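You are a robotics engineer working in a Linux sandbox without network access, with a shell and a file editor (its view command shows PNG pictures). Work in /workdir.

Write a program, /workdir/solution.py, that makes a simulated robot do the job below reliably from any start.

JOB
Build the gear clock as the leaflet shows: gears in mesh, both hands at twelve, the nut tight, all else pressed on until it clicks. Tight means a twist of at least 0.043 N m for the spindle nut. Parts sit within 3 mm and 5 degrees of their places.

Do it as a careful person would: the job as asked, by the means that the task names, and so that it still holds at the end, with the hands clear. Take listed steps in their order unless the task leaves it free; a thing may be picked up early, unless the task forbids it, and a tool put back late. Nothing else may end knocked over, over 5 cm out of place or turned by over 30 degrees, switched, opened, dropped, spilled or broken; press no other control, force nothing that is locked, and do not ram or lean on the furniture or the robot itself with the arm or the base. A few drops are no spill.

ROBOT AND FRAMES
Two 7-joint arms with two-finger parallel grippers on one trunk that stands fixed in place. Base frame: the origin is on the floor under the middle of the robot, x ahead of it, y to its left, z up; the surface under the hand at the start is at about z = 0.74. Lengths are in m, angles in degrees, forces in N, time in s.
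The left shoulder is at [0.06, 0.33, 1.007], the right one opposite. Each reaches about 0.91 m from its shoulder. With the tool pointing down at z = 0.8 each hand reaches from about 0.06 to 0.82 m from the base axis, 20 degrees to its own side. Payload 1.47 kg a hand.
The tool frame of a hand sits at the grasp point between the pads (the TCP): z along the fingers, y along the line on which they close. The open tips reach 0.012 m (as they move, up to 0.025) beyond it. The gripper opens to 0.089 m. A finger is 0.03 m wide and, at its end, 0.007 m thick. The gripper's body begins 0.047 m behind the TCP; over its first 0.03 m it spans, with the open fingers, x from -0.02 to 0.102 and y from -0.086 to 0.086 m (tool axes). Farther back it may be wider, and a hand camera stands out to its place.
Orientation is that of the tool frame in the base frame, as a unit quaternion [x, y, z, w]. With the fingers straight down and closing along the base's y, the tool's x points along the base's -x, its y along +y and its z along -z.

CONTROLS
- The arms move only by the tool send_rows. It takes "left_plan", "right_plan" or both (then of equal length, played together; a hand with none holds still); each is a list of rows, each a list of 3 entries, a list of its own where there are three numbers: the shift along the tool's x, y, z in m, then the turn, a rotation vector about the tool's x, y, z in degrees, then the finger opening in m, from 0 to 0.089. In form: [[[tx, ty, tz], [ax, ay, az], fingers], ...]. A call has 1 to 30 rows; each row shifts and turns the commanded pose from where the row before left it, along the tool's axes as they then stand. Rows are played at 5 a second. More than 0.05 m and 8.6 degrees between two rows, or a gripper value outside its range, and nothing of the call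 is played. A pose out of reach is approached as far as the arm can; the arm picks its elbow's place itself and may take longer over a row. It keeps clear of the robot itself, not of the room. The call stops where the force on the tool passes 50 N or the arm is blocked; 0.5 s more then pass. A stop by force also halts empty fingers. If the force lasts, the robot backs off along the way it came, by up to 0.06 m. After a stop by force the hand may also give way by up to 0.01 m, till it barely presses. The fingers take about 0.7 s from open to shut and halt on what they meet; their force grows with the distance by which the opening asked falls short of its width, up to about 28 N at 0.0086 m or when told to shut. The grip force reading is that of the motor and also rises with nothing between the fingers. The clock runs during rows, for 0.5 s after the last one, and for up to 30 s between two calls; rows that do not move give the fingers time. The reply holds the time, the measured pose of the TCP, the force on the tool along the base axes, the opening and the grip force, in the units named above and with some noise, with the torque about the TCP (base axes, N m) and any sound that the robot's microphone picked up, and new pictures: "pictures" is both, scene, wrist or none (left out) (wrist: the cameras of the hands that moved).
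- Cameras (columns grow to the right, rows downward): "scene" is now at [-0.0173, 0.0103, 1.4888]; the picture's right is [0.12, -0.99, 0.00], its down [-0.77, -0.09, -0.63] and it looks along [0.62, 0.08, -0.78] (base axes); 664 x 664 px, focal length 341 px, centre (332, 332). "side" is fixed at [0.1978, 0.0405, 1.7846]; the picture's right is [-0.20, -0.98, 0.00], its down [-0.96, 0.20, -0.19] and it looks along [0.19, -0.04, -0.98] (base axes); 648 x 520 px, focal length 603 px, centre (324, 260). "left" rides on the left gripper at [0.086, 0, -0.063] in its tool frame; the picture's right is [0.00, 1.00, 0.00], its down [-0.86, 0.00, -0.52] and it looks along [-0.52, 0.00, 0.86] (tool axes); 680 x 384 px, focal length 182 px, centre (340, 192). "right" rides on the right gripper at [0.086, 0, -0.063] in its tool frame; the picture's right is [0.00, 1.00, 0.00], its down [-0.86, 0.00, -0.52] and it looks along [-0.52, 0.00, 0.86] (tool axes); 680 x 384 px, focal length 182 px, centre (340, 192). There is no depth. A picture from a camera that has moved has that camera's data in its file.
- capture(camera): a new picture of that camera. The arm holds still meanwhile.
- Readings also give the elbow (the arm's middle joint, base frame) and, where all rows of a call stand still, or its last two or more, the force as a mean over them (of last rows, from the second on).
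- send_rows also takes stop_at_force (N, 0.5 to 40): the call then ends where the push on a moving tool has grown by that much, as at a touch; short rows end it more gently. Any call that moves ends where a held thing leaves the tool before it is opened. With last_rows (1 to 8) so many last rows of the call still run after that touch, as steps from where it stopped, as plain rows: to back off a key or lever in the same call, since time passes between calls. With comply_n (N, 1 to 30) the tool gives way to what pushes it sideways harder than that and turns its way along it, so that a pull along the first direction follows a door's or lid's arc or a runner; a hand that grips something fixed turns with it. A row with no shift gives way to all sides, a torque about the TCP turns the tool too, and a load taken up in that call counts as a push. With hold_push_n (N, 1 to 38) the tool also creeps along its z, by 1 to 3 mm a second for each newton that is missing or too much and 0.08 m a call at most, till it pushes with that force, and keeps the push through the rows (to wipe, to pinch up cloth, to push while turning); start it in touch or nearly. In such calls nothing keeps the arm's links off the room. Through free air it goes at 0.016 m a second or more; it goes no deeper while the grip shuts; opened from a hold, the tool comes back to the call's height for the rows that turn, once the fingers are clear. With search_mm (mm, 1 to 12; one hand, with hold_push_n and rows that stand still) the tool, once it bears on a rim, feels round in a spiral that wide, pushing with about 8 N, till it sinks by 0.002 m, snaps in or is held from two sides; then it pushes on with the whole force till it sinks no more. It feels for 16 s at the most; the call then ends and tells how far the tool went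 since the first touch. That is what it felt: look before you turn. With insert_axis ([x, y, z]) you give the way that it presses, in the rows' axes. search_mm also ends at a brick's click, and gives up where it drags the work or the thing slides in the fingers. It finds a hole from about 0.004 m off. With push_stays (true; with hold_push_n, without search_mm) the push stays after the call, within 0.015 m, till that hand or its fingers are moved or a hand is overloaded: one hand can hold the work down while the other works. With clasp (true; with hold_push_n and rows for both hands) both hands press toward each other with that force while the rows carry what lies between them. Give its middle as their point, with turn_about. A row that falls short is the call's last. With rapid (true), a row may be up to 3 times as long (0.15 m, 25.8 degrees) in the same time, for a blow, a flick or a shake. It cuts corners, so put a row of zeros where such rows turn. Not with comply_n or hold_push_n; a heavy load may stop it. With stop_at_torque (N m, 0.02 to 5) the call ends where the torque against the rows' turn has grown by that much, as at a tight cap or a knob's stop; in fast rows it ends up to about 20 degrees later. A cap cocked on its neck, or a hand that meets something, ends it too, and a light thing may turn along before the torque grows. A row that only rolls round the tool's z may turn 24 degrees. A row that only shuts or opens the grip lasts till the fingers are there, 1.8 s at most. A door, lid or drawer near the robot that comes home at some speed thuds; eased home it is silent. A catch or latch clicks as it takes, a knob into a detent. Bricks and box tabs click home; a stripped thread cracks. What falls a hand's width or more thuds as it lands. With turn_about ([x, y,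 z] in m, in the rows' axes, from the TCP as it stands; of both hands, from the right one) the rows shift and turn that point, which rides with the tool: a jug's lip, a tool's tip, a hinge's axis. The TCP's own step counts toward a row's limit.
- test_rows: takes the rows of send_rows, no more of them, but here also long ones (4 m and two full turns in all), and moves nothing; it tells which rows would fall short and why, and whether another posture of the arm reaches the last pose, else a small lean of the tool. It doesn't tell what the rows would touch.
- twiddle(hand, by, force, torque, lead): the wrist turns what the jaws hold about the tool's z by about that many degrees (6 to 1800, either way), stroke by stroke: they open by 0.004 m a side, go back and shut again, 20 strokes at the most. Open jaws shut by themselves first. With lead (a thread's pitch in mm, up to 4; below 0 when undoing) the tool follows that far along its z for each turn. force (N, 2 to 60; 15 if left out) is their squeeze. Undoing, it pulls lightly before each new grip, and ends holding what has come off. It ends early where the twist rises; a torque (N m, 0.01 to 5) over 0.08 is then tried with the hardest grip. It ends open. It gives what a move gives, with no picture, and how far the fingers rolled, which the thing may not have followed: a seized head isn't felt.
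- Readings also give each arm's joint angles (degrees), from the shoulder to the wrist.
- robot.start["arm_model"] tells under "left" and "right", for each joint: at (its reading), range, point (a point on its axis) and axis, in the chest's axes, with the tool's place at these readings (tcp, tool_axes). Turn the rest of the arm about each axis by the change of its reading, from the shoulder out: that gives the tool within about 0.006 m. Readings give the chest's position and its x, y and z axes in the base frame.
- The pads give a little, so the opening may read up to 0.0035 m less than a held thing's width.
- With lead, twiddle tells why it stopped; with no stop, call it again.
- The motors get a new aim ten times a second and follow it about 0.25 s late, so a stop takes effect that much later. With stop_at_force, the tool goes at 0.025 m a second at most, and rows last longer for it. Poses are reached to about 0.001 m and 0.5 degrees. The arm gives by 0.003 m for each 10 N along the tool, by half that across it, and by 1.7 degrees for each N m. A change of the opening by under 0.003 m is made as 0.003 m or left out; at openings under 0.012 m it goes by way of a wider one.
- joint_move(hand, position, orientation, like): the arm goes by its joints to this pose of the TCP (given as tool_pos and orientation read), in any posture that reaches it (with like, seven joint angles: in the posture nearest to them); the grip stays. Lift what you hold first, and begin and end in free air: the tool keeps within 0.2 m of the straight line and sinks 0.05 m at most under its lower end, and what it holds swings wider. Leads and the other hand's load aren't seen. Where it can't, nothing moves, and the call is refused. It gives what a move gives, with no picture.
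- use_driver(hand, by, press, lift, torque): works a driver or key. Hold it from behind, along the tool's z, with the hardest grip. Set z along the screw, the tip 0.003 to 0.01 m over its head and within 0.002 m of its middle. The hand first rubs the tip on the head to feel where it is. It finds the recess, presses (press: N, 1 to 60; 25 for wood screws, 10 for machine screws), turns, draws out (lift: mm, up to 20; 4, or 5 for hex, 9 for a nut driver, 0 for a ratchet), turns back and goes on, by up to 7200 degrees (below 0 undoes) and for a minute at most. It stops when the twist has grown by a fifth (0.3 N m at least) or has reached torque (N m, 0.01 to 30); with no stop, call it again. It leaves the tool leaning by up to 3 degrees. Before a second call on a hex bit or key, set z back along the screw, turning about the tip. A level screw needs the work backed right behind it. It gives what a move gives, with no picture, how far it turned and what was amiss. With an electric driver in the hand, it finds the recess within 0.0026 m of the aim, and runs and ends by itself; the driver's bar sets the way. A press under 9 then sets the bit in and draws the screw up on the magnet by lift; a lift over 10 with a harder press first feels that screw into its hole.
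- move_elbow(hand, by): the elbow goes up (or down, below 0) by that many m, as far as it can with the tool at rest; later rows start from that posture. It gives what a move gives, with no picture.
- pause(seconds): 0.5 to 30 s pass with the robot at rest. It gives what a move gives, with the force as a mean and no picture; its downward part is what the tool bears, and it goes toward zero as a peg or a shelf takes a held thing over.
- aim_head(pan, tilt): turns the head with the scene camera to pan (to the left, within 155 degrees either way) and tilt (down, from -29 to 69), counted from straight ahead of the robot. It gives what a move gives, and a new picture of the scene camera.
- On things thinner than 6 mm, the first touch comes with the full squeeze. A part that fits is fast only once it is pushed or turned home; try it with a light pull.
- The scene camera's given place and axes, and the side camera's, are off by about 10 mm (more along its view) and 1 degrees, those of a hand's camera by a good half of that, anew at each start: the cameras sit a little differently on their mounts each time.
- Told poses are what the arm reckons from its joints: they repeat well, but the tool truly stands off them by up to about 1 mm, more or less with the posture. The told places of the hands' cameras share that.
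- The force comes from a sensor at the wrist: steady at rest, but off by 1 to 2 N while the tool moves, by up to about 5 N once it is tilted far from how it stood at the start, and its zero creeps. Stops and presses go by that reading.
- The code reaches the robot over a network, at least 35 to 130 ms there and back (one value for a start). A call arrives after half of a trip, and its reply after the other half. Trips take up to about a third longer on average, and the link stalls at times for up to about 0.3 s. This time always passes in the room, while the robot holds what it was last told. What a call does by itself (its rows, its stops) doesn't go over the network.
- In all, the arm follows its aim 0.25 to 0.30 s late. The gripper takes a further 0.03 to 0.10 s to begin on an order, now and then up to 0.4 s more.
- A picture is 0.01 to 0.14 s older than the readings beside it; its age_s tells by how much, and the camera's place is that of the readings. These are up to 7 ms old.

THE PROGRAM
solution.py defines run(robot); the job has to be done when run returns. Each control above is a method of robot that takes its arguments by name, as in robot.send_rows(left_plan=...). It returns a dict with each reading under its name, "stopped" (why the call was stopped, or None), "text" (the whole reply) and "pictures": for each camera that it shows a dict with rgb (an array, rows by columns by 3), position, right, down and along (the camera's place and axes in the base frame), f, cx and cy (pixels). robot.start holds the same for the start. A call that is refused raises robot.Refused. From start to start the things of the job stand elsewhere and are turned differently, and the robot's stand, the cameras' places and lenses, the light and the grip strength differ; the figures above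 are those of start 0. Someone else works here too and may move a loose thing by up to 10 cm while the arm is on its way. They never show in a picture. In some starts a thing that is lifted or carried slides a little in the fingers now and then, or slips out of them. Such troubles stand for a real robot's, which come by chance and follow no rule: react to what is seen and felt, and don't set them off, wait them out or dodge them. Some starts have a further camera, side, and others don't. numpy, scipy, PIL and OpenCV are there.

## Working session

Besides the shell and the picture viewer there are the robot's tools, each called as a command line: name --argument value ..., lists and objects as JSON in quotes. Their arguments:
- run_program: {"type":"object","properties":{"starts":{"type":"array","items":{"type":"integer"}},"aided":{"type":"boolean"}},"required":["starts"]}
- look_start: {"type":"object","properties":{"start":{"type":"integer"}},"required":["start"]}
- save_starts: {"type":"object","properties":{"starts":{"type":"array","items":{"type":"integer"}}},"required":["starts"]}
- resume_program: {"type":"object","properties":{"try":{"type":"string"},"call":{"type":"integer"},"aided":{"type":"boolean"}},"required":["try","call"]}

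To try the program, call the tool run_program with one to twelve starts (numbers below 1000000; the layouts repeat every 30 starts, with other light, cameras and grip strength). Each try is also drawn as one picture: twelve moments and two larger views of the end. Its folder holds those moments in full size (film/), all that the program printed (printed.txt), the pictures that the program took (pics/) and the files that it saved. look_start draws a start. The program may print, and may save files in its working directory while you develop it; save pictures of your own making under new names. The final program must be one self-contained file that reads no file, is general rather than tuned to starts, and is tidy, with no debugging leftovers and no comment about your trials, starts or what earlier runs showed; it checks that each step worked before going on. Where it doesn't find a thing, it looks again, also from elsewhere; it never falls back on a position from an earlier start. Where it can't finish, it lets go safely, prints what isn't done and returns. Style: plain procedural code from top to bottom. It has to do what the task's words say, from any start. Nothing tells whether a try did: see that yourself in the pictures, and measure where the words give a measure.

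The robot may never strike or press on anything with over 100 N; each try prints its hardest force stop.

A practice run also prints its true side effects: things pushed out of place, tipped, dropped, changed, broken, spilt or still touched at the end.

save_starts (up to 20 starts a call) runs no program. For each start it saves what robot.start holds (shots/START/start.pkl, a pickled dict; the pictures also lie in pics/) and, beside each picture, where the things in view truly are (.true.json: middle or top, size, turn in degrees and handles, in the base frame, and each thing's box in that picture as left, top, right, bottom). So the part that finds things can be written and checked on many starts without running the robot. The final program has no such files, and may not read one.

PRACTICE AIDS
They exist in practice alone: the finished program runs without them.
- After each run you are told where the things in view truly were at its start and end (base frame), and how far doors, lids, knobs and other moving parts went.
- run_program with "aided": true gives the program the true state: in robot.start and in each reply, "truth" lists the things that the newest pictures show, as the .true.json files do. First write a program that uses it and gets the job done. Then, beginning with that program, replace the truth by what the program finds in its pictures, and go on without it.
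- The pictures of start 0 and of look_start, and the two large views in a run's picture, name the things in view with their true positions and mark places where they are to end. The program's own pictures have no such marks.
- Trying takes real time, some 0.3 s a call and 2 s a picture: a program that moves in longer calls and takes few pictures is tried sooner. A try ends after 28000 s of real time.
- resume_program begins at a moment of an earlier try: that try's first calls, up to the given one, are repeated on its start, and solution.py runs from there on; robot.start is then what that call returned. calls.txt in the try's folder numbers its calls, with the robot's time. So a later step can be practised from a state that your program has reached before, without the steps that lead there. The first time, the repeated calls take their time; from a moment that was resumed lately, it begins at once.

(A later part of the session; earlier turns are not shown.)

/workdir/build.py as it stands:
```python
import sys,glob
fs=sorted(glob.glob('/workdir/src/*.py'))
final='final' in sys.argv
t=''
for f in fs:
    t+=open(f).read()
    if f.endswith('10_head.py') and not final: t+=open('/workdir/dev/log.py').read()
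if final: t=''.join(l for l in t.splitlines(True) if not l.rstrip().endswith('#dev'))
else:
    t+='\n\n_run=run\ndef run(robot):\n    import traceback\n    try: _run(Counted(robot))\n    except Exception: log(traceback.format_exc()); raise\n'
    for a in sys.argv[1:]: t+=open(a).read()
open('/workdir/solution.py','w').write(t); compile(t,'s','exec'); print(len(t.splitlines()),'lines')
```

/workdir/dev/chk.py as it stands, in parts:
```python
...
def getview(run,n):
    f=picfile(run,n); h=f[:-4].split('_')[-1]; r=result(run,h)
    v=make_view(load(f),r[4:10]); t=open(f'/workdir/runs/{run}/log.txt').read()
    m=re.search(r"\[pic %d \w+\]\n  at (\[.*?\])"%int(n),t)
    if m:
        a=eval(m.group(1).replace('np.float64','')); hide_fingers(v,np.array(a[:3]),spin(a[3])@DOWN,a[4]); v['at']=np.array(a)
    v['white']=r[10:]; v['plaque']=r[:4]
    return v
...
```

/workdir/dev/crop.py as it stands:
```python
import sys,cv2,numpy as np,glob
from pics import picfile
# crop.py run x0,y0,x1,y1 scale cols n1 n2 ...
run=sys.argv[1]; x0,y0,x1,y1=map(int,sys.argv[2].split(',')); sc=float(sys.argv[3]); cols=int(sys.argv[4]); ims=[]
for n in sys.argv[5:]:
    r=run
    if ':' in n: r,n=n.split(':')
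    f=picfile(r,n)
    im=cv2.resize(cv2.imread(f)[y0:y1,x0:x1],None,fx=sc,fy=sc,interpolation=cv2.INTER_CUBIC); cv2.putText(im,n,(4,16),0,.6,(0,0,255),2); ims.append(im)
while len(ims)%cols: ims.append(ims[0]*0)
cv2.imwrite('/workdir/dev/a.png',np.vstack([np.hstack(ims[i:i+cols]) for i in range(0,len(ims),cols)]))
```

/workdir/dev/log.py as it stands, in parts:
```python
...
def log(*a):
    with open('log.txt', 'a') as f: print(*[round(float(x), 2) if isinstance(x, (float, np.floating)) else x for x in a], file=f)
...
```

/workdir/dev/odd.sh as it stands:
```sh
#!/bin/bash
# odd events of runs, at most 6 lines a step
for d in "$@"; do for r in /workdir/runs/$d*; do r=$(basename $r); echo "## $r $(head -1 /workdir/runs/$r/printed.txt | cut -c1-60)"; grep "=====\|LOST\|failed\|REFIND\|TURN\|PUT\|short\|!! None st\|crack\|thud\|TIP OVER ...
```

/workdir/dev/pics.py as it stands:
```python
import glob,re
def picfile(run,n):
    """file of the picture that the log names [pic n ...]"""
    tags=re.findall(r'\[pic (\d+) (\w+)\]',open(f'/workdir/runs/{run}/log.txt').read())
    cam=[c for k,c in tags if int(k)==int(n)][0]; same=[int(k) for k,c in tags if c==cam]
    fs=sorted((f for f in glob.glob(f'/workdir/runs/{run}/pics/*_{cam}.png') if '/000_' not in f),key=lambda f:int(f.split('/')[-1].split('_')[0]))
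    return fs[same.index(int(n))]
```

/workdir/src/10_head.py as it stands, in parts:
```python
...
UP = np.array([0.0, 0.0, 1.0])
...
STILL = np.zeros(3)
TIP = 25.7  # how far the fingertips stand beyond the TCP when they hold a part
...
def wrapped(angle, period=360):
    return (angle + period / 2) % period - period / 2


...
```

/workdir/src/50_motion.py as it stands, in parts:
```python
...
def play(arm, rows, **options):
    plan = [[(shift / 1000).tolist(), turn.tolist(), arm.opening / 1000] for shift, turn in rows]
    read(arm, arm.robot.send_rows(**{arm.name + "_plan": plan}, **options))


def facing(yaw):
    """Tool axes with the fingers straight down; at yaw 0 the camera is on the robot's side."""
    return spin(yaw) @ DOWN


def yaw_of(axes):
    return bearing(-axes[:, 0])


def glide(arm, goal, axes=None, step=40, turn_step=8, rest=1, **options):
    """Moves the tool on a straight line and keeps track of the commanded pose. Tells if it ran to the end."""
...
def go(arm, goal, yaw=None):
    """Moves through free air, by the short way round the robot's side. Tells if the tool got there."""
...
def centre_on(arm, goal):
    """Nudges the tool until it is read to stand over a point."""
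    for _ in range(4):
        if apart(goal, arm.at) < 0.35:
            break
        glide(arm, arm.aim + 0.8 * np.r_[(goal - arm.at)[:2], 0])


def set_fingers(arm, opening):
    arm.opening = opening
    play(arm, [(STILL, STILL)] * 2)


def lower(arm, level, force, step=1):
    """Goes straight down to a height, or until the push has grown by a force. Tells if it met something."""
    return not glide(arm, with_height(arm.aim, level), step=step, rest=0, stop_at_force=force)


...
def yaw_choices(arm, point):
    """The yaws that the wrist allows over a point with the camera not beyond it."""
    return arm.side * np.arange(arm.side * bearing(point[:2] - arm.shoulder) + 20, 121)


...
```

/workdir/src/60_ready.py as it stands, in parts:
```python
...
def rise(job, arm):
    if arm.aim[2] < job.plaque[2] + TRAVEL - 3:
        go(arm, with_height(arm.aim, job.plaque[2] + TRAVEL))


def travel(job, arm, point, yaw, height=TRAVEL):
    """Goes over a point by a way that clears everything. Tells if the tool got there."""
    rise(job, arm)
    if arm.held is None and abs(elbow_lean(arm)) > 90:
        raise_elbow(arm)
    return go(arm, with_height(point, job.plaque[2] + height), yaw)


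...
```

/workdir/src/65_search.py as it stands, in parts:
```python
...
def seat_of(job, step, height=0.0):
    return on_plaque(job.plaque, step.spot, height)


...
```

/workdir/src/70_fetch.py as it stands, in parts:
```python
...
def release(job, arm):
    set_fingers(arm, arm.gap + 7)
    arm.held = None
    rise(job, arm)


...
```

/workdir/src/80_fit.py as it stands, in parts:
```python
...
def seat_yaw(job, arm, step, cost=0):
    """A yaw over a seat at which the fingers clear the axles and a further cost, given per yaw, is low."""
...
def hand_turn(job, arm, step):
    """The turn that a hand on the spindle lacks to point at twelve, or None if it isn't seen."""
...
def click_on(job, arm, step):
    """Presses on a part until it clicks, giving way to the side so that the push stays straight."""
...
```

```bash
cd /workdir && dev/odd.sh 028
```

```text
## 028_start11 Not done: hour hand, minute hand, nut, cream rose, pink rose
===== brass gear call 43
DRAW plaque [-58   4] 7.62
REFIND plaque
===== copper gear call 130
  look again 0
===== pearl call 424
PUT DOWN [ 480.48 -196.99  745.3 ] -32.16
===== pearl call 488
PUT DOWN [ 490.93 -189.44  745.1 ] -41.94
===== hour hand call 615
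  look again 0
TURN on pin -13.06
TURN on pin -12.89
TURN on pin -13.26
TURN on pin -13.19
   ... 8
## 028_start13 The clock is built.
===== silver gear call 71
PUT DOWN [509.4  171.54 744.9 ] 44.77
===== cap call 166
PUT DOWN [574.46  61.51 759.75] 39.52
===== cap call 212
PUT DOWN [514.76 167.64 744.8 ] 38.79
===== pearl call 332
PUT DOWN [576.84   4.73 759.69] -28.38
===== pink rose call 851
GRASP failed
## 028_start16 The clock is built.
===== copper gear call 98
PUT DOWN [468.14 205.31 745.2 ] 24.24
===== cap call 174
PUT DOWN [576.91 103.66 745.2 ] 32.63
===== cap call 230
PUT DOWN [547.03 137.08 745.2 ] 35.02
   go short right [609.03  86.52 833.05] [607.   88.1 836.5] [-0.14  0.29 -0.04]
===== cap call 277
PUT DOWN [517.3  164.93 745.1 ] 33.24
   !!  in row 6 (left hand): the held thing left the tool
TIP OVER [546.63 -57.16 760.43] -94.68 [ 0.08 -0.05  0.1 ] [-0.19 -0.24 -0.32] [
PUT DOWN [546.63 -57.16 760.43] -76.09
TIP OVER [546.63 -57.16 760.43] -94.68 [ 0.39  0.03 -0.05] [-0.22  0.03  0.01] [
===== hour hand call 662
TURN on pin 1.76
===== minute hand call 713
TURN on pin 7.62
## 028_start18 The clock is built.
===== brass gear call 43
DRAW plaque [-58   4] 11.88
REFIND plaque
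===== copper gear call 113
TURN on pin 7.37
===== minute hand call 547
TURN on pin 5.35
TURN on pin -4.07
===== pink rose call 805
GRASP failed
## 028_start24 The clock is built.
   !!  in row 8 (right hand): the arm was blocked
===== brass gear call 41
DRAW plaque [80.6  23.95] 5.92
REFIND plaque
===== pearl call 590
PUT DOWN [ 503.66 -177.42  745.  ] -37.09
===== hour hand call 658
PUT DOWN [ 507.79 -173.61  744.7 ] -27.77
TURN on pin -18.35
===== minute hand call 728
PUT DOWN [ 514.48 -167.53  744.9 ] -20.28
TURN on pin 3.21
TURN on pin 2.89
TURN on pin 1.82
===== nut call 842
PUT DOWN [597.04 -77.84 744.9 ] -27.18
===== cream rose call 1089
PUT DOWN [ 508.08 -169.19  745.5 ] -17.72
===== pink rose call 1187
GRASP failed
## 028_start8 The clock is built.
===== pearl call 300
  look again 0
===== pearl call 443
  look again 0
   !!  in row 18 (right hand): the held thing left the tool
LOST 0.0 [489.4 147.5 832. ]
===== hour hand call 504
  look again 0
===== cream rose call 726
  look again 0
===== pink rose call 766
GRASP failed
  look again 0
```

```bash
cd /workdir && for r in 028_start11 028_start24 028_start18; do echo "## $r"; awk '/=====/{p=/hand/} p' runs/$r/log.txt | grep "=====\|felt\|grip\|held\|sunk\|pressed\|blade\|TURN\|  at.*, 1[0-9]\.[0-9]\]" | sed -e 's/np.float64//' -e 's/\([0-9]\.[0-9][0-9]\)[0-9]*/\1/g' | tr -s ' ' | cut -c1-100 | head -34; done; grep -h "blade" runs/028*/log.txt | awk '{print $2,$4,$6}' | tr '\n' ';' | cut -c1-1200
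```

```text
## 028_start11
===== hour hand call 615
 felt -0.1 yaw -0.38 shift 0
 grip 16.5 [ -0.01 0.6 -28.8 14.09] [ 588.49 -141.64 745.4 ]
 at [619.7, 39.6, 820.9, (-116.49), 16.5] lean -6.14
 held [ 0.32 0.49 -28.8 13.57] change [ 0.33 -0.11 -0. -0.53] score 0.36
 sunk 17.07 foot 12.93 xy err [0.06 0.61]
 pressed [-1.9 -1.2 14. ] foot 3.96 True
 blade hour hand 0.84 lacks -13.06
TURN on pin -13.06
 blade hour hand 0.82 lacks -12.89
TURN on pin -12.89
 blade hour hand 0.83 lacks -13.26
TURN on pin -13.26
 blade hour hand 0.82 lacks -13.19
TURN on pin -13.19
 blade hour hand 0.83 lacks -12.96
TURN on pin -12.96
 blade hour hand 0.83 lacks -13.23
TURN on pin -13.23
 blade hour hand 0.83 lacks -13.02
TURN on pin -13.02
## 028_start24
===== hour hand call 658
 felt -1.23 yaw -27.69 shift 0
 grip 15.5 [ -0.1 0.6 -28.6 24.11] [627.79 -97.61 744.7 ]
 felt -0.53 yaw 10.59 shift 0
 grip 15.5 [ 0.67 0.6 -28.7 -14.72] [ 507.63 -174.33 745.4 ]
 at [611.9, 158.5, 820.9, (9.06), 15.5] lean 85.36
 held [ 1.12 0.45 -28.7 -28.55] change [ 0.45 -0.15 -0. -13.83] score 0.32
 sunk 16.45 foot 13.55 xy err [-0.09 0.09]
 pressed [-4.2 0.7 17.8] foot 4.36 True
 blade hour hand 0.54 lacks -18.35
TURN on pin -18.35
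 blade hour hand 0.59 lacks 0.39
===== minute hand call 728
 felt -0.8 yaw -20.24 shift 0
 grip 13.2 [ 0.2 0.6 -28.7 16.34] [ 624.48 -149.53 744.9 ]
 felt -0.0 yaw 11.36 shift 0
 grip 13.6 [ -0.28 0.6 -28.4 -12.32] [ 513.75 -167.57 745.7 ]
 at [613.19, 158.20, 820.6, (6.65), 13.6] lean 109.81
 held [ -0.31 0.09 -28.4 -16.43] change [-0.03 -0.51 0. -4.11] score 0.37
 sunk 0.08 foot 29.92 xy err [-0.08 -0.49]
 sunk -0.42 foot 30.42 xy err [-1.13 -0.7 ]
 sunk 0.38 foot 29.62 xy err [ 0.22 -0.54]
 sunk 7.78 foot 22.22 xy err [-0.19 0.55]
 pressed [-2. 1.3 12.6] foot 13.33 True
 blade minute hand 0.6 lacks 3.21
TURN on pin 3.21
 blade minute hand 0.57 lacks 2.89
TURN on pin 2.89
 blade minute hand 0.6 lacks 1.82
TURN on pin 1.82
 blade minute hand 0.54 lacks 1.73
## 028_start18
===== hour hand call 501
 felt -0.22 yaw -24.45 shift 0
 grip 16.0 [ 0.22 0.6 -28.2 24.16] [ 622.06 -194.65 744.7 ]
 at [609.19, -16.6, 820.69, (-103.23), 16.0] lean -25.99
 held [ 0.54 0.48 -28.2 20.75] change [ 0.32 -0.12 -0. -3.41] score 0.47
 sunk 17.08 foot 12.92 xy err [0.12 0.09]
 pressed [-1.9 -1.3 15.1] foot 4.32 True
 blade hour hand 0.81 lacks -0.72
===== minute hand call 547
 felt -0.41 yaw -30.56 shift 0
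 grip 13.2 [ -0.01 0.6 -28.4 30.43] [ 622.26 -246.78 744.8 ]
 at [608.5, -16.40, 820.6, (-109.12), 13.2] lean -27.78
 held [ -0.3 0.7 -28.4 31.09] change [-0.29 0.1 -0. 0.65] score 0.44
 sunk 15.6 foot 14.4 xy err [0.38 0.21]
 pressed [-0.6 -0.3 13.3] foot 13.76 True
 blade minute hand 0.66 lacks 5.35
TURN on pin 5.35
 blade minute hand 0.83 lacks -4.07
TURN on pin -4.07
 blade minute hand 0.73 lacks 0.63
hour 0.84 -13.06;hour 0.82 -12.89;hour 0.83 -13.26;hour 0.82 -13.19;hour 0.83 -12.96;hour 0.83 -13.23;hour 0.83 -13.02;hour 0.53 -0.61;minute 0.63 -0.02;hour 0.2 22.98;hour 0.58 -0.15;minute 0.36 -89.23;hour 0.52 1.76;hour 0.55 -1.06;minute 0.62 7.62;minute 0.55 0.33;hour 0.16 15.71;hour 0.57 -0.26;minute 0.29 -79.7;minute 0.66 1.01;hour 0.81 -0.72;minute 0.66 5.35;minute 0.83 -4.07;minute 0.73 0.63;hour 0.61 -1.07;minute 0.74 0.31;hour 0.54 -18.35;hour 0.59 0.39;minute 0.6 3.21;minute 0.57 2.89;minute 0.6 1.82;minute 0.54 1.73;hour 0.44 -1.19;minute 0.5 -1.16;hour 0.27 -80.13;hour 0.52 -1.02;minute 0.37 -96.64;
```

```bash
cd /workdir && awk '/=====/{p=/hour hand/} p' runs/028_start11/log.txt | grep "pic\|pushed\|touch" | tr -s ' ' | tr '\n' ' ' | cut -c1-500; cat > dev/b6.py <<'E'
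def body(job):
    step=job.steps[12]; arm=job.arm; log('===== hand')
    for turn,up in ((-13,0),(-25,0),(-13,2),(13,0)):
        log('lacks',hand_turn(job,arm,step))
        yaws=yaw_choices(arm,seat_of(job,step)); yaw=seat_yaw(job,arm,step,abs((yaws+turn)[:,None]-yaws).min(1))
        goal=seat_of(job,step,step.home+step.part.tips+TIP+up); arm.opening=step.part.width+8
        travel(job,arm,goal,yaw); met=lower(arm,goal[2],4,2); centre_on(arm,goal); z=arm.twist; set_fingers(arm,0)
        log('gripped',yaw,met,arm.at-goal,arm.gap,arm.force,arm.twist-z); T=[]
        for k in range(1,7):
            glide(arm,arm.aim,facing(yaw+turn*k/6),rest=2); T.append(arm.twist-z)
        log('twists',np.array(T).round(3).tolist(),yaw_of(arm.axes),arm.gap); release(job,arm)
    log('lacks',hand_turn(job,arm,step))
E
python3 dev/res.py 028_start11 660 dev/b6.py; sed -n '655,664p' runs/028_start11/calls.txt | tr '\n' ';'
```

```text
 [pic 619 right]  [pic 621 right]  [pic 623 right]  [pic 633 right]  pushed on: foot 12.13  [pic 640 right]  touch: foot 5.46 gap 10.5 False  [pic 659 right]  [pic 671 right]  [pic 684 right]  [pic 693 right]  [pic 703 right]  [pic 712 right]  [pic 722 right] 
1592 lines
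step 12 right [567.25, 64.48, 758.57, 159.92]
655 988.7 s send_rows;656 990.1 s send_rows;657 991.6 s send_rows;658 992.6 s send_rows;659 992.7 s capture;660 993.8 s send_rows;661 998.8 s send_rows;662 999.8 s send_rows;663 1000.8 s send_rows;664 1001.8 s send_rows;
```

resume_program --try "028_start11" --call 660

```text
start 11: the program ran to its end; ended at 1080 s after 65 calls; force stops 0; side effects: none; picture: runs/029_start11/film.png
truly, at the start (base frame, m): clock plaque middle [0.59, 0.063, 0.764], turned 163.0 degrees; brass gear middle [0.503, 0.268, 0.752], turned 30.0 degrees; silver gear middle [0.49, 0.347, 0.752], turned -5.0 degrees; copper gear middle [0.571, 0.36, 0.752], turned 16.0 degrees; black gear middle [0.584, 0.28, 0.752], turned -12.0 degrees; red axle cap middle [0.464, 0.414, 0.752], turned -82.0 degrees; red axle cap middle [0.51, 0.42, 0.752], turned -82.0 degrees; red axle cap middle [0.555, 0.427, 0.752], turned -82.0 degrees; red axle cap middle [0.601, 0.433, 0.752], turned -82.0 degrees; hour pearl middle [0.472, -0.17, 0.753], turned -76.0 degrees; hour pearl middle [0.484, -0.221, 0.753], turned -76.0 degrees; hour pearl middle [0.496, -0.271, 0.753], turned -76.0 degrees; hour pearl middle [0.509, -0.322, 0.753], turned -76.0 degrees; cream rose stud middle [0.537, -0.21, 0.756], turned -76.0 degrees; pink rose stud middle [0.564, -0.323, 0.756], turned -76.0 degrees; brown rose stud middle [0.523, -0.153, 0.756], turned -76.0 degrees
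truly, at the end (base frame, m): clock plaque middle [0.568, 0.064, 0.764], turned 160.0 degrees; brass gear middle [0.515, 0.043, 0.766], turned 8.0 degrees; silver gear middle [0.484, 0.069, 0.766], turned -65.0 degrees; copper gear middle [0.5, 0.104, 0.766], turned -26.0 degrees; black gear middle [0.537, 0.104, 0.766], turned -20.0 degrees; red axle cap middle [0.537, 0.104, 0.78], turned -128.0 degrees; red axle cap middle [0.5, 0.104, 0.779], turned -133.0 degrees; red axle cap middle [0.484, 0.069, 0.779], turned -127.0 degrees; red axle cap middle [0.515, 0.043, 0.779], turned -125.0 degrees; hour pearl middle [0.605, -0.004, 0.768], turned -55.0 degrees; hour pearl middle [0.577, 0.057, 0.768], turned -71.0 degrees; hour pearl middle [0.637, 0.085, 0.768], turned -60.0 degrees; hour pearl middle [0.665, 0.024, 0.768], turned -59.0 degrees; cream rose stud middle [0.537, -0.21, 0.756], turned -76.0 degrees; pink rose stud middle [0.564, -0.323, 0.756], turned -76.0 degrees; brown rose stud middle [0.523, -0.153, 0.756], turned -76.0 degrees
```

```bash
cd /workdir && grep "^lacks\|gripped\|twists\|!!" runs/029_start11/log.txt; cd dev; python3 crop.py 028_start11 270,100,410,260 3 3 633 640 659
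```

```text
lacks -13.13
gripped -6.52 False [-0.35  0.26  0.4 ] 16.8 [-0.7 -1.8  0. ] 0.0
twists [0.1, 0.08, 0.07, 0.05, 0.03, 0.02] -19.45 16.8
lacks -12.98
gripped -6.49 False [0.19 0.23 1.08] 16.8 [-0.4 -1.   0.1] 0.0
twists [0.07, 0.05, 0.02, -0.01, -0.03, 0.09] -31.21 15.5
lacks -13.09
gripped -6.49 False [-0.18 -0.02  0.53] 16.8 [-0.1 -0.6  0. ] 0.0
twists [0.09, 0.08, 0.07, 0.05, 0.03, 0.02] -19.45 16.8
lacks -13.0
gripped -6.49 False [-0.17 -0.11  1.43] 16.8 [-0.3 -0.4  0.2] 0.0
twists [-0.08, -0.05, -0.03, 0.0, 0.0, 0.01] 6.42 16.5
lacks -13.09
```

View /workdir/dev/a.png

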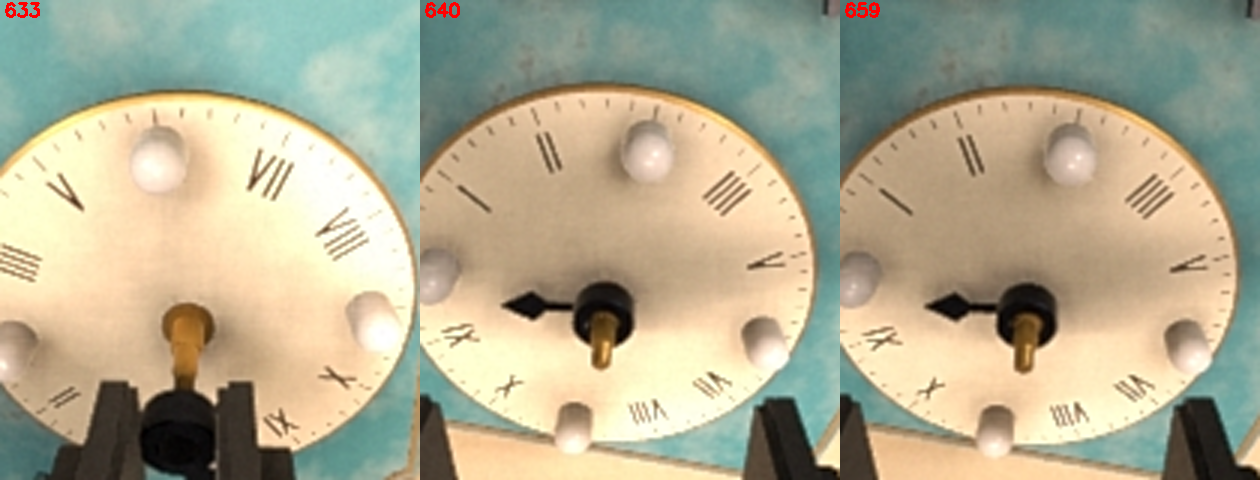

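```bash
cd /workdir && grep "===== nut\|===== minute" runs/028_start18/log.txt; cat > dev/b7.py <<'E'
def body(job):
    step=job.steps[job.index-1]; arm=job.arm; log('===== hand')
    lack=hand_turn(job,arm,step); log('lacks',lack); hy=job.plaque[3]+90-lack
    yaws=yaw_choices(arm,seat_of(job,step)); goal=seat_of(job,step,step.home+step.part.tips+TIP); arm.opening=step.part.width+8
    y0=yaws.mean(); travel(job,arm,goal,y0); lower(arm,goal[2],4,2); centre_on(arm,goal)
    for k in range(16):
        go(arm,goal,y0+4*k-30); z=arm.twist; set_fingers(arm,0); play(arm,[(STILL,STILL)]*2)
        log('rel',wrapped(hy-yaw_of(arm.axes),180),'gap',arm.gap,'twist',round(arm.twist-z,3)); set_fingers(arm,step.part.width+8)
    rise(job,arm); log('lacks',hand_turn(job,arm,step))
E
python3 dev/res.py 028_start18 $(grep "===== nut" runs/028_start18/log.txt | awk '{print $NF+1}') dev/b7.py
```

```text
===== minute hand call 547
===== nut call 607
1589 lines
step 14 right [551.88, -24.38, 757.99, 191.07]
```

resume_program --try "028_start18" --call 608

```text
start 18: the program ran to its end; ended at 960 s after 73 calls; force stops 0; side effects: none; picture: runs/030_start18/film.png
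truly, at the start (base frame, m): clock plaque middle [0.579, -0.022, 0.764], turned -169.0 degrees; brass gear middle [0.516, 0.219, 0.752], turned 24.0 degrees; silver gear middle [0.512, 0.299, 0.752], turned -11.0 degrees; copper gear middle [0.593, 0.304, 0.752], turned 10.0 degrees; black gear middle [0.598, 0.222, 0.752], turned -18.0 degrees; red axle cap middle [0.493, 0.368, 0.752], turned -88.0 degrees; red axle cap middle [0.539, 0.37, 0.752], turned -88.0 degrees; red axle cap middle [0.584, 0.372, 0.752], turned -88.0 degrees; red axle cap middle [0.63, 0.373, 0.752], turned -88.0 degrees; hour pearl middle [0.502, -0.195, 0.753], turned -90.0 degrees; hour pearl middle [0.502, -0.247, 0.753], turned -90.0 degrees; hour pearl middle [0.502, -0.299, 0.753], turned -90.0 degrees; hour pearl middle [0.502, -0.351, 0.753], turned -90.0 degrees; cream rose stud middle [0.556, -0.249, 0.756], turned -90.0 degrees; pink rose stud middle [0.556, -0.365, 0.756], turned -90.0 degrees; brown rose stud middle [0.556, -0.191, 0.756], turned -90.0 degrees
truly, at the end (base frame, m): clock plaque middle [0.552, -0.025, 0.764], turned -169.0 degrees; brass gear middle [0.518, -0.07, 0.766], turned -21.0 degrees; silver gear middle [0.478, -0.064, 0.766], turned -41.0 degrees; copper gear middle [0.474, -0.026, 0.766], turned -15.0 degrees; black gear middle [0.505, -0.007, 0.766], turned -25.0 degrees; red axle cap middle [0.505, -0.007, 0.779], turned -141.0 degrees; red axle cap middle [0.474, -0.026, 0.779], turned -130.0 degrees; red axle cap middle [0.478, -0.064, 0.78], turned -137.0 degrees; red axle cap middle [0.518, -0.07, 0.779], turned -131.0 degrees; hour pearl middle [0.656, -0.008, 0.768], turned -80.0 degrees; hour pearl middle [0.619, -0.063, 0.768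], turned -65.0 degrees; hour pearl middle [0.564, -0.026, 0.768], turned -59.0 degrees; hour pearl middle [0.601, 0.029, 0.768], turned -46.0 degrees; cream rose stud middle [0.556, -0.249, 0.756], turned -90.0 degrees; pink rose stud middle [0.556, -0.365, 0.756], turned -90.0 degrees; brown rose stud middle [0.556, -0.191, 0.756], turned -90.0 degrees
```

```bash
cd /workdir && grep "^lacks\|^rel\|!!" runs/030_start18/log.txt; cat runs/02[0-8]*/log.txt | awk '/=====/{k=$2} /^  grip/&&(k=="hour"||k=="minute"){gsub(/[\[\]]/," "); print k,$6,$2}' | sort -k1,1 -k2,2n | awk '{printf "%s %d:%s ", substr($1,1,1),$2,$3}'
```

```text
lacks 0.43
rel 6.14 gap 14.0 twist -0.01
rel 1.68 gap 14.0 twist 0.0
rel -2.06 gap 14.0 twist -0.01
rel -6.07 gap 14.0 twist 0.01
rel -10.08 gap 13.6 twist 0.02
rel -14.05 gap 13.6 twist 0.03
rel -18.32 gap 13.2 twist 0.08
rel -22.17 gap 12.8 twist 0.0
rel -25.55 gap 13.2 twist -0.1
rel -29.86 gap 13.6 twist -0.09
rel -34.12 gap 13.6 twist -0.03
rel -38.07 gap 14.0 twist -0.01
rel -42.31 gap 14.0 twist 0.0
rel -46.16 gap 14.0 twist 0.0
rel -49.86 gap 14.0 twist 0.0
rel -54.11 gap 13.6 twist 0.01
lacks 0.54
h -14:15.5 h -9:16.8 h -8:16.8 h -8:16.8 h 10:16.4 h 12:16.4 h 14:16.5 h 14:16.4 h 19:16.1 h 20:16.0 h 21:15.5 h 22:15.6 h 22:15.5 h 22:15.6 h 23:15.7 h 24:15.5 h 24:16.0 h 24:16.0 h 88:16.9 h 89:16.8 m -19:13.2 m -12:13.6 m -9:13.6 m 13:12.9 m 16:13.6 m 16:13.2 m 16:13.3 m 19:13.2 m 19:13.3 m 24:13.2 m 24:13.1 m 26:13.1 m 27:13.3 m 27:13.3 m 27:13.2 m 27:13.3 m 30:13.2 m 76:13.2 m 99:13.7 
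```

```bash
cd /workdir && cat > dev/b6.py <<'E'
def body(job):
    step=job.steps[12]; arm=job.arm; log('===== hand')
    for turn in (-13,3,-3,1.5,-6,6):
        lack=hand_turn(job,arm,step); log('lacks',lack); hy=job.plaque[3]+90-lack
        yaws=yaw_choices(arm,seat_of(job,step)); y=yaws.mean(); yaw=y+wrapped(hy+22.5-y,45)
        goal=seat_of(job,step,step.home+step.part.tips+TIP); arm.opening=step.part.width+8
        travel(job,arm,goal,yaw); met=lower(arm,goal[2],4,2); centre_on(arm,goal); z=arm.twist; set_fingers(arm,0)
        log('gripped',turn,arm.gap,arm.twist-z); T=[]
        for k in range(1,7):
            glide(arm,arm.aim,facing(yaw+turn*k/6),rest=2); T.append(arm.twist-z)
        f=arm.force[2]; glide(arm,arm.aim+1.5*UP,step=1,rest=3); pull=f-arm.force[2]; glide(arm,arm.aim-1.5*UP,step=1,rest=2)
        log('twists',np.array(T).round(3).tolist(),yaw_of(arm.axes)-yaw,arm.gap,'pull',pull); release(job,arm)
    log('lacks',hand_turn(job,arm,step))
    arm.clicked=False; log('click again',click_on(job,arm,step))
E
python3 dev/res.py 028_start11 660 dev/b6.py
```

```text
1594 lines
step 12 right [567.25, 64.48, 758.57, 159.92]
```

resume_program --try "028_start11" --call 660

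```text
start 11: the program ran to its end; ended at 1180 s after 133 calls; force stops 0; side effects: none; picture: runs/031_start11/film.png
truly, at the start (base frame, m): clock plaque middle [0.59, 0.063, 0.764], turned 163.0 degrees; brass gear middle [0.503, 0.268, 0.752], turned 30.0 degrees; silver gear middle [0.49, 0.347, 0.752], turned -5.0 degrees; copper gear middle [0.571, 0.36, 0.752], turned 16.0 degrees; black gear middle [0.584, 0.28, 0.752], turned -12.0 degrees; red axle cap middle [0.464, 0.414, 0.752], turned -82.0 degrees; red axle cap middle [0.51, 0.42, 0.752], turned -82.0 degrees; red axle cap middle [0.555, 0.427, 0.752], turned -82.0 degrees; red axle cap middle [0.601, 0.433, 0.752], turned -82.0 degrees; hour pearl middle [0.472, -0.17, 0.753], turned -76.0 degrees; hour pearl middle [0.484, -0.221, 0.753], turned -76.0 degrees; hour pearl middle [0.496, -0.271, 0.753], turned -76.0 degrees; hour pearl middle [0.509, -0.322, 0.753], turned -76.0 degrees; cream rose stud middle [0.537, -0.21, 0.756], turned -76.0 degrees; pink rose stud middle [0.564, -0.323, 0.756], turned -76.0 degrees; brown rose stud middle [0.523, -0.153, 0.756], turned -76.0 degrees
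truly, at the end (base frame, m): clock plaque middle [0.567, 0.064, 0.764], turned 160.0 degrees; brass gear middle [0.515, 0.042, 0.766], turned 8.0 degrees; silver gear middle [0.483, 0.069, 0.766], turned -65.0 degrees; copper gear middle [0.5, 0.104, 0.766], turned -26.0 degrees; black gear middle [0.536, 0.103, 0.766], turned -20.0 degrees; red axle cap middle [0.537, 0.103, 0.78], turned -129.0 degrees; red axle cap middle [0.5, 0.104, 0.779], turned -133.0 degrees; red axle cap middle [0.483, 0.069, 0.779], turned -127.0 degrees; red axle cap middle [0.515, 0.043, 0.779], turned -125.0 degrees; hour pearl middle [0.604, -0.004, 0.768], turned -55.0 degrees; hour pearl middle [0.576, 0.056, 0.768], turned -71.0 degrees; hour pearl middle [0.637, 0.084, 0.768], turned -60.0 degrees; hour pearl middle [0.664, 0.023, 0.768], turned -59.0 degrees; cream rose stud middle [0.537, -0.21, 0.756], turned -76.0 degrees; pink rose stud middle [0.564, -0.323, 0.756], turned -76.0 degrees; brown rose stud middle [0.523, -0.153, 0.756], turned -76.0 degrees
```

```bash
cd /workdir && grep "^lacks\|gripped\|twists\|!!\|click\|pressed" runs/031_start11/log.txt
```

```text
lacks -13.0
gripped -13 15.5 -0.01
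   !! pop None
twists [0.02, 0.02, 0.01, 0.02, 0.02, 0.02] -13.03 15.5 pull -0.8
lacks -2.94
gripped 3 15.5 -0.01
twists [0.0, -0.01, -0.01, -0.01, 0.0, -0.01] 3.0 15.5 pull -0.1
lacks -8.27
gripped -3 16.0 0.0
twists [-0.01, -0.01, -0.01, -0.01, -0.01, -0.01] -2.81 16.0 pull 0.2
lacks -8.03
gripped 1.5 16.0 0.01
twists [0.01, 0.01, 0.01, 0.01, 0.01, 0.01] 1.25 16.0 pull -0.2
lacks -13.43
gripped -6 15.5 0.01
twists [0.0, 0.0, 0.01, 0.0, 0.0, 0.0] -5.95 15.5 pull 0.1
lacks -9.96
gripped 6 16.0 -0.01
twists [-0.01, -0.01, -0.01, 0.0, 0.0, -0.01] 6.0 15.5 pull 0.2
lacks -19.59
   !! snap None
  pressed [-1.1 -0.5 15.3] foot 3.86 True
click again True
```

```bash
cd /workdir && wc -l src/*.py && cat src/70_fetch.py
```

```text
  122 src/10_head.py
   94 src/15_parts.py
  148 src/20_pictures.py
   62 src/30_plaque.py
  182 src/40_find.py
  152 src/50_motion.py
  128 src/60_ready.py
  118 src/65_search.py
  176 src/70_fetch.py
  362 src/80_fit.py
 1544 total


# Handling a part

FINGERS = np.array([[x, side * y, 0] for x in (-15, -8, 0, 8, 15) for y in (0, 4, 8) for side in (-1, 1)], float)
FINGER_SIDES = np.array([[0, side, 0] for side in (-1, 1) * 15])


def finger_prints(point, yaws, opening, shift=0.0):
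    """Points under the open fingers, for each of the yaws, with a point so far from their middle."""
    prints = FINGERS + FINGER_SIDES * opening / 2 - [shift, 0, 0]
    return placed(prints, np.c_[np.tile(point[:3], (len(yaws), 1)), yaws])


def turn_missing(job, step, yaw):
    """How far a part at this yaw has to turn: a hand to twelve, a gear into mesh with the gear before it."""
    if step.part.period == 360:
        return wrapped(job.plaque[3] + 90 - yaw)
    mate = step.mate
    if mate is None:
        return 0 * yaw
    way = bearing(step.spot - mate.spot)
    meshed = way + 180 + ((way - mate.yaw) / mate.part.period + 0.5) * step.part.period
    return wrapped(job.plaque[3] + meshed - yaw, step.part.period)


def tips_over(sight, yaw, shift):
    """Tells if a fallen part that is gripped in this way comes nearer to upright when the hand leans over."""
    return (shift == EDGE) & ((abs(wrapped(yaw - sight.pose[3])) < 20) | (sight.part.period == 0))


def choose_grip(job, arm, step, sight, shunned):
    """A yaw, and a shift toward the fingers' edge, at which they have room and can do what the part needs next."""
    part, pose, grips = sight.part, sight.pose, []
    yaws = yaw_choices(arm, pose)
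    posts = np.array([np.r_[seat_of(job, other)[:2], other.part.width / 2 if other.done else 3] for other in job.steps])
    for shift in (0, EDGE, -EDGE) if part.lean else (0,):
        prints = finger_prints(pose + [0, 0, 3, 0], yaws, part.width + 12, shift)
        room = (apart(prints[:, :, None], posts) - posts[:, 2]).min((1, 2))
        cost = busy(sight.view, prints).mean(1) + 0.1 * np.clip(3 - room, 0, 8) + 0.002 * abs(yaws - easy_yaw(arm, pose))
        cost += (ground_at(job.plaque, prints) > pose[2] + 5).any(1)
        for yaw in shunned:
            cost += np.exp(-((yaws - yaw) / 25) ** 2)
        if part.lean:
            cost += 0.02 * abs(wrapped(yaws - pose[3], 90)) * bool(part.period)
            cost += 0.05 * bool(shift) - 0.4 * tips_over(sight, yaws, shift)
        elif part.period == 360:
            later = yaws + turn_missing(job, step, pose[3])
            cost += 0.02 * abs(later[:, None] - yaw_choices(arm, seat_of(job, step))[4:-4]).min(1)
        grips.append((cost.min(), yaws[cost.argmin()], shift))
    return min(grips)[1:]


def in_hand(arm, hold):
    """The poses that a part has for given holds, which are poses relative to the hand."""
    yaw = yaw_of(arm.axes)
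    return np.concatenate([arm.at + hold[..., :3] @ spin(yaw).T, yaw + hold[..., 3:]], -1)


def fit_hold(view, arm, part):
    """How the held part sits between the fingers in a picture."""
    view = brightened(view)
    swing = min(20, part.period / 2)
    changes = np.array([[x, 0, 0, turn] for x in np.arange(-8, 8.1, 0.5) for turn in np.arange(-swing, swing + 1, 2)])
    scores = edge_scores(view, part.outline, in_hand(arm, arm.held + changes), 0.7)
    rough = arm.held + changes[np.argmax(scores - abs(changes) @ [0.02, 0, 0, 0.002])]
    hold, _ = fit_outline(lambda trial: [(view, in_hand(arm, trial))], part.outline, rough, [1.5, 0.3, 0.01, 4],
                          [3, 2.5, 2, 1.5], swell=0.7)
    log("  held", hold, "change", hold - arm.held, "score", edge_scores(view, part.outline, in_hand(arm, hold)))  #dev
    return hold


def tool_for(arm, point, yaw):
    """Where the TCP is when the held part's foot is at a point."""
    return point[:3] - spin(yaw) @ arm.held[:3]


def holds(arm, part):
    return abs(arm.gap - part.width) < (0.45 * part.width if part.lean else 3)


def release(job, arm):
    set_fingers(arm, arm.gap + 7)
    arm.held = None
    rise(job, arm)


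def grasp(job, arm, sight, yaw, shift, leeway):
    """Feels for the ground beside a part, grips the part and lifts it, even if the fingers end on something that is
    higher by up to a leeway. Returns how much higher that was, or None if the part isn't held."""
    part, pose, aside = sight.part, sight.pose, -shift * spin(yaw)[:, 0]
    arm.opening = part.width + 12
    if not travel(job, arm, pose[:3] + aside, yaw):
        return None
    touched = (lower(arm, pose[2] + 25 + TIP, 4, 4)
               or lower(arm, job.plaque[2] - TABLE_DEPTH + part.ledge + TIP - 5, 3, 1.5))
    felt = tips_level(arm)
    higher = felt - part.ledge - pose[2]
    log("  felt", higher, "yaw", yaw, "shift", shift)  #dev
    if not touched or higher > leeway:
        rise(job, arm)
        return None
    ground = pose[2] + higher * (higher < 3)
    middle = at_level(sight.view, pose[:3] + part.height / 2 * UP, ground + part.height / 2)
    arm.source = with_height(middle, ground)
    go(arm, with_height(middle + aside, max(ground + part.tips, felt + 1) + TIP))
    set_fingers(arm, 0)
    yaw = yaw_of(arm.axes)
    along, _, below = spin(-yaw) @ (arm.source - arm.at)
    arm.held = np.array([along, GRIP_SHIFT, below, pose[3] - yaw])
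    log("  grip", arm.gap, arm.held, arm.source)  #dev
    if not holds(arm, part):
        release(job, arm)
        return None
    rise(job, arm)
    return higher


def put_down(job, arm, spot, yaw):
    """Sets the held part down at a free spot, with the hand as near to a yaw as it gets."""
    log("PUT DOWN", spot, yaw)  #dev
    yaws = yaw_choices(arm, spot)
    yaw = yaws[abs(wrapped(yaws - yaw)).argmin()]
    goal = tool_for(arm, spot, yaw)
    travel(job, arm, goal, yaw)
    if not lower(arm, goal[2] + 10, 4, 3):
        lower(arm, goal[2] - 10, 3)
    release(job, arm)


def lean_yaw(job, arm):
    """The yaw at which the hand leans over sideways to its forearm, away from the leaflet."""
    way = on_plaque(job.plaque, DIAL)[:2] - arm.shoulder
    return arm.side * np.clip(arm.side * bearing(way) + 125, 75, 110)


def rest_spot(job, arm):
    """A free point of the dial on an arm's side."""
    spots = [on_plaque(job.plaque, DIAL + 40 * spin(angle)[:2, 0], DIAL_HEIGHT) for angle in (45, 135, 225, 315)]
    return max(spots, key=lambda spot: spot @ spin(115 * arm.side)[:, 0])


def tip_over(job, arm, part, spot):
    """Leans the hand over a spot, so that the part at the edge of its fingers comes down on its next face."""
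    yaw = lean_yaw(job, arm)
    axes = facing(yaw) @ turned([0, part.lean, 0])
    middle = DOWN @ (arm.held[:3] + part.height / 2 * UP)
    travel(job, arm, spot - axes @ middle, yaw)
    glide(arm, arm.aim, axes, turn_step=5, rest=2)
    log("TIP OVER", spot, yaw, arm.at - arm.aim, turn_of(axes.T @ arm.axes), arm.joints, arm.elbow)  #dev
    if not lower(arm, spot[2] + 45, 4, 3):
        lower(arm, spot[2] + 15, 3)
    log("   down at", arm.at - spot, arm.gap)  #dev
    release(job, arm)
    go(arm, arm.aim, yaw)


def take_to_dial(job, arm, sight, yaw, shift):
    """Leaves a fallen or badly gripped part on the dial: tipped toward upright, or else turned so that it can be."""
    spot = rest_spot(job, arm)
    if tips_over(sight, yaw, shift):
        tip_over(job, arm, sight.part, spot)
    elif sight.part.lean:
        put_down(job, arm, spot, yaw_choices(arm, spot).mean() - arm.held[3])
    else:
        put_down(job, arm, spot, yaw)
    return spot


def hand_over(job, arm, step, sight):
    """Leaves the held part where the other arm reaches it."""
    spot = free_spot(sight.view, arm.source, step.part,
                     lambda grid: np.all([reaches(job, one, grid, REACH - 15) for one in job.arms], 0))
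    spot = rest_spot(job, arm) if spot is None else spot
    put_down(job, arm, spot, yaw_of(arm.axes))
    return spot
```

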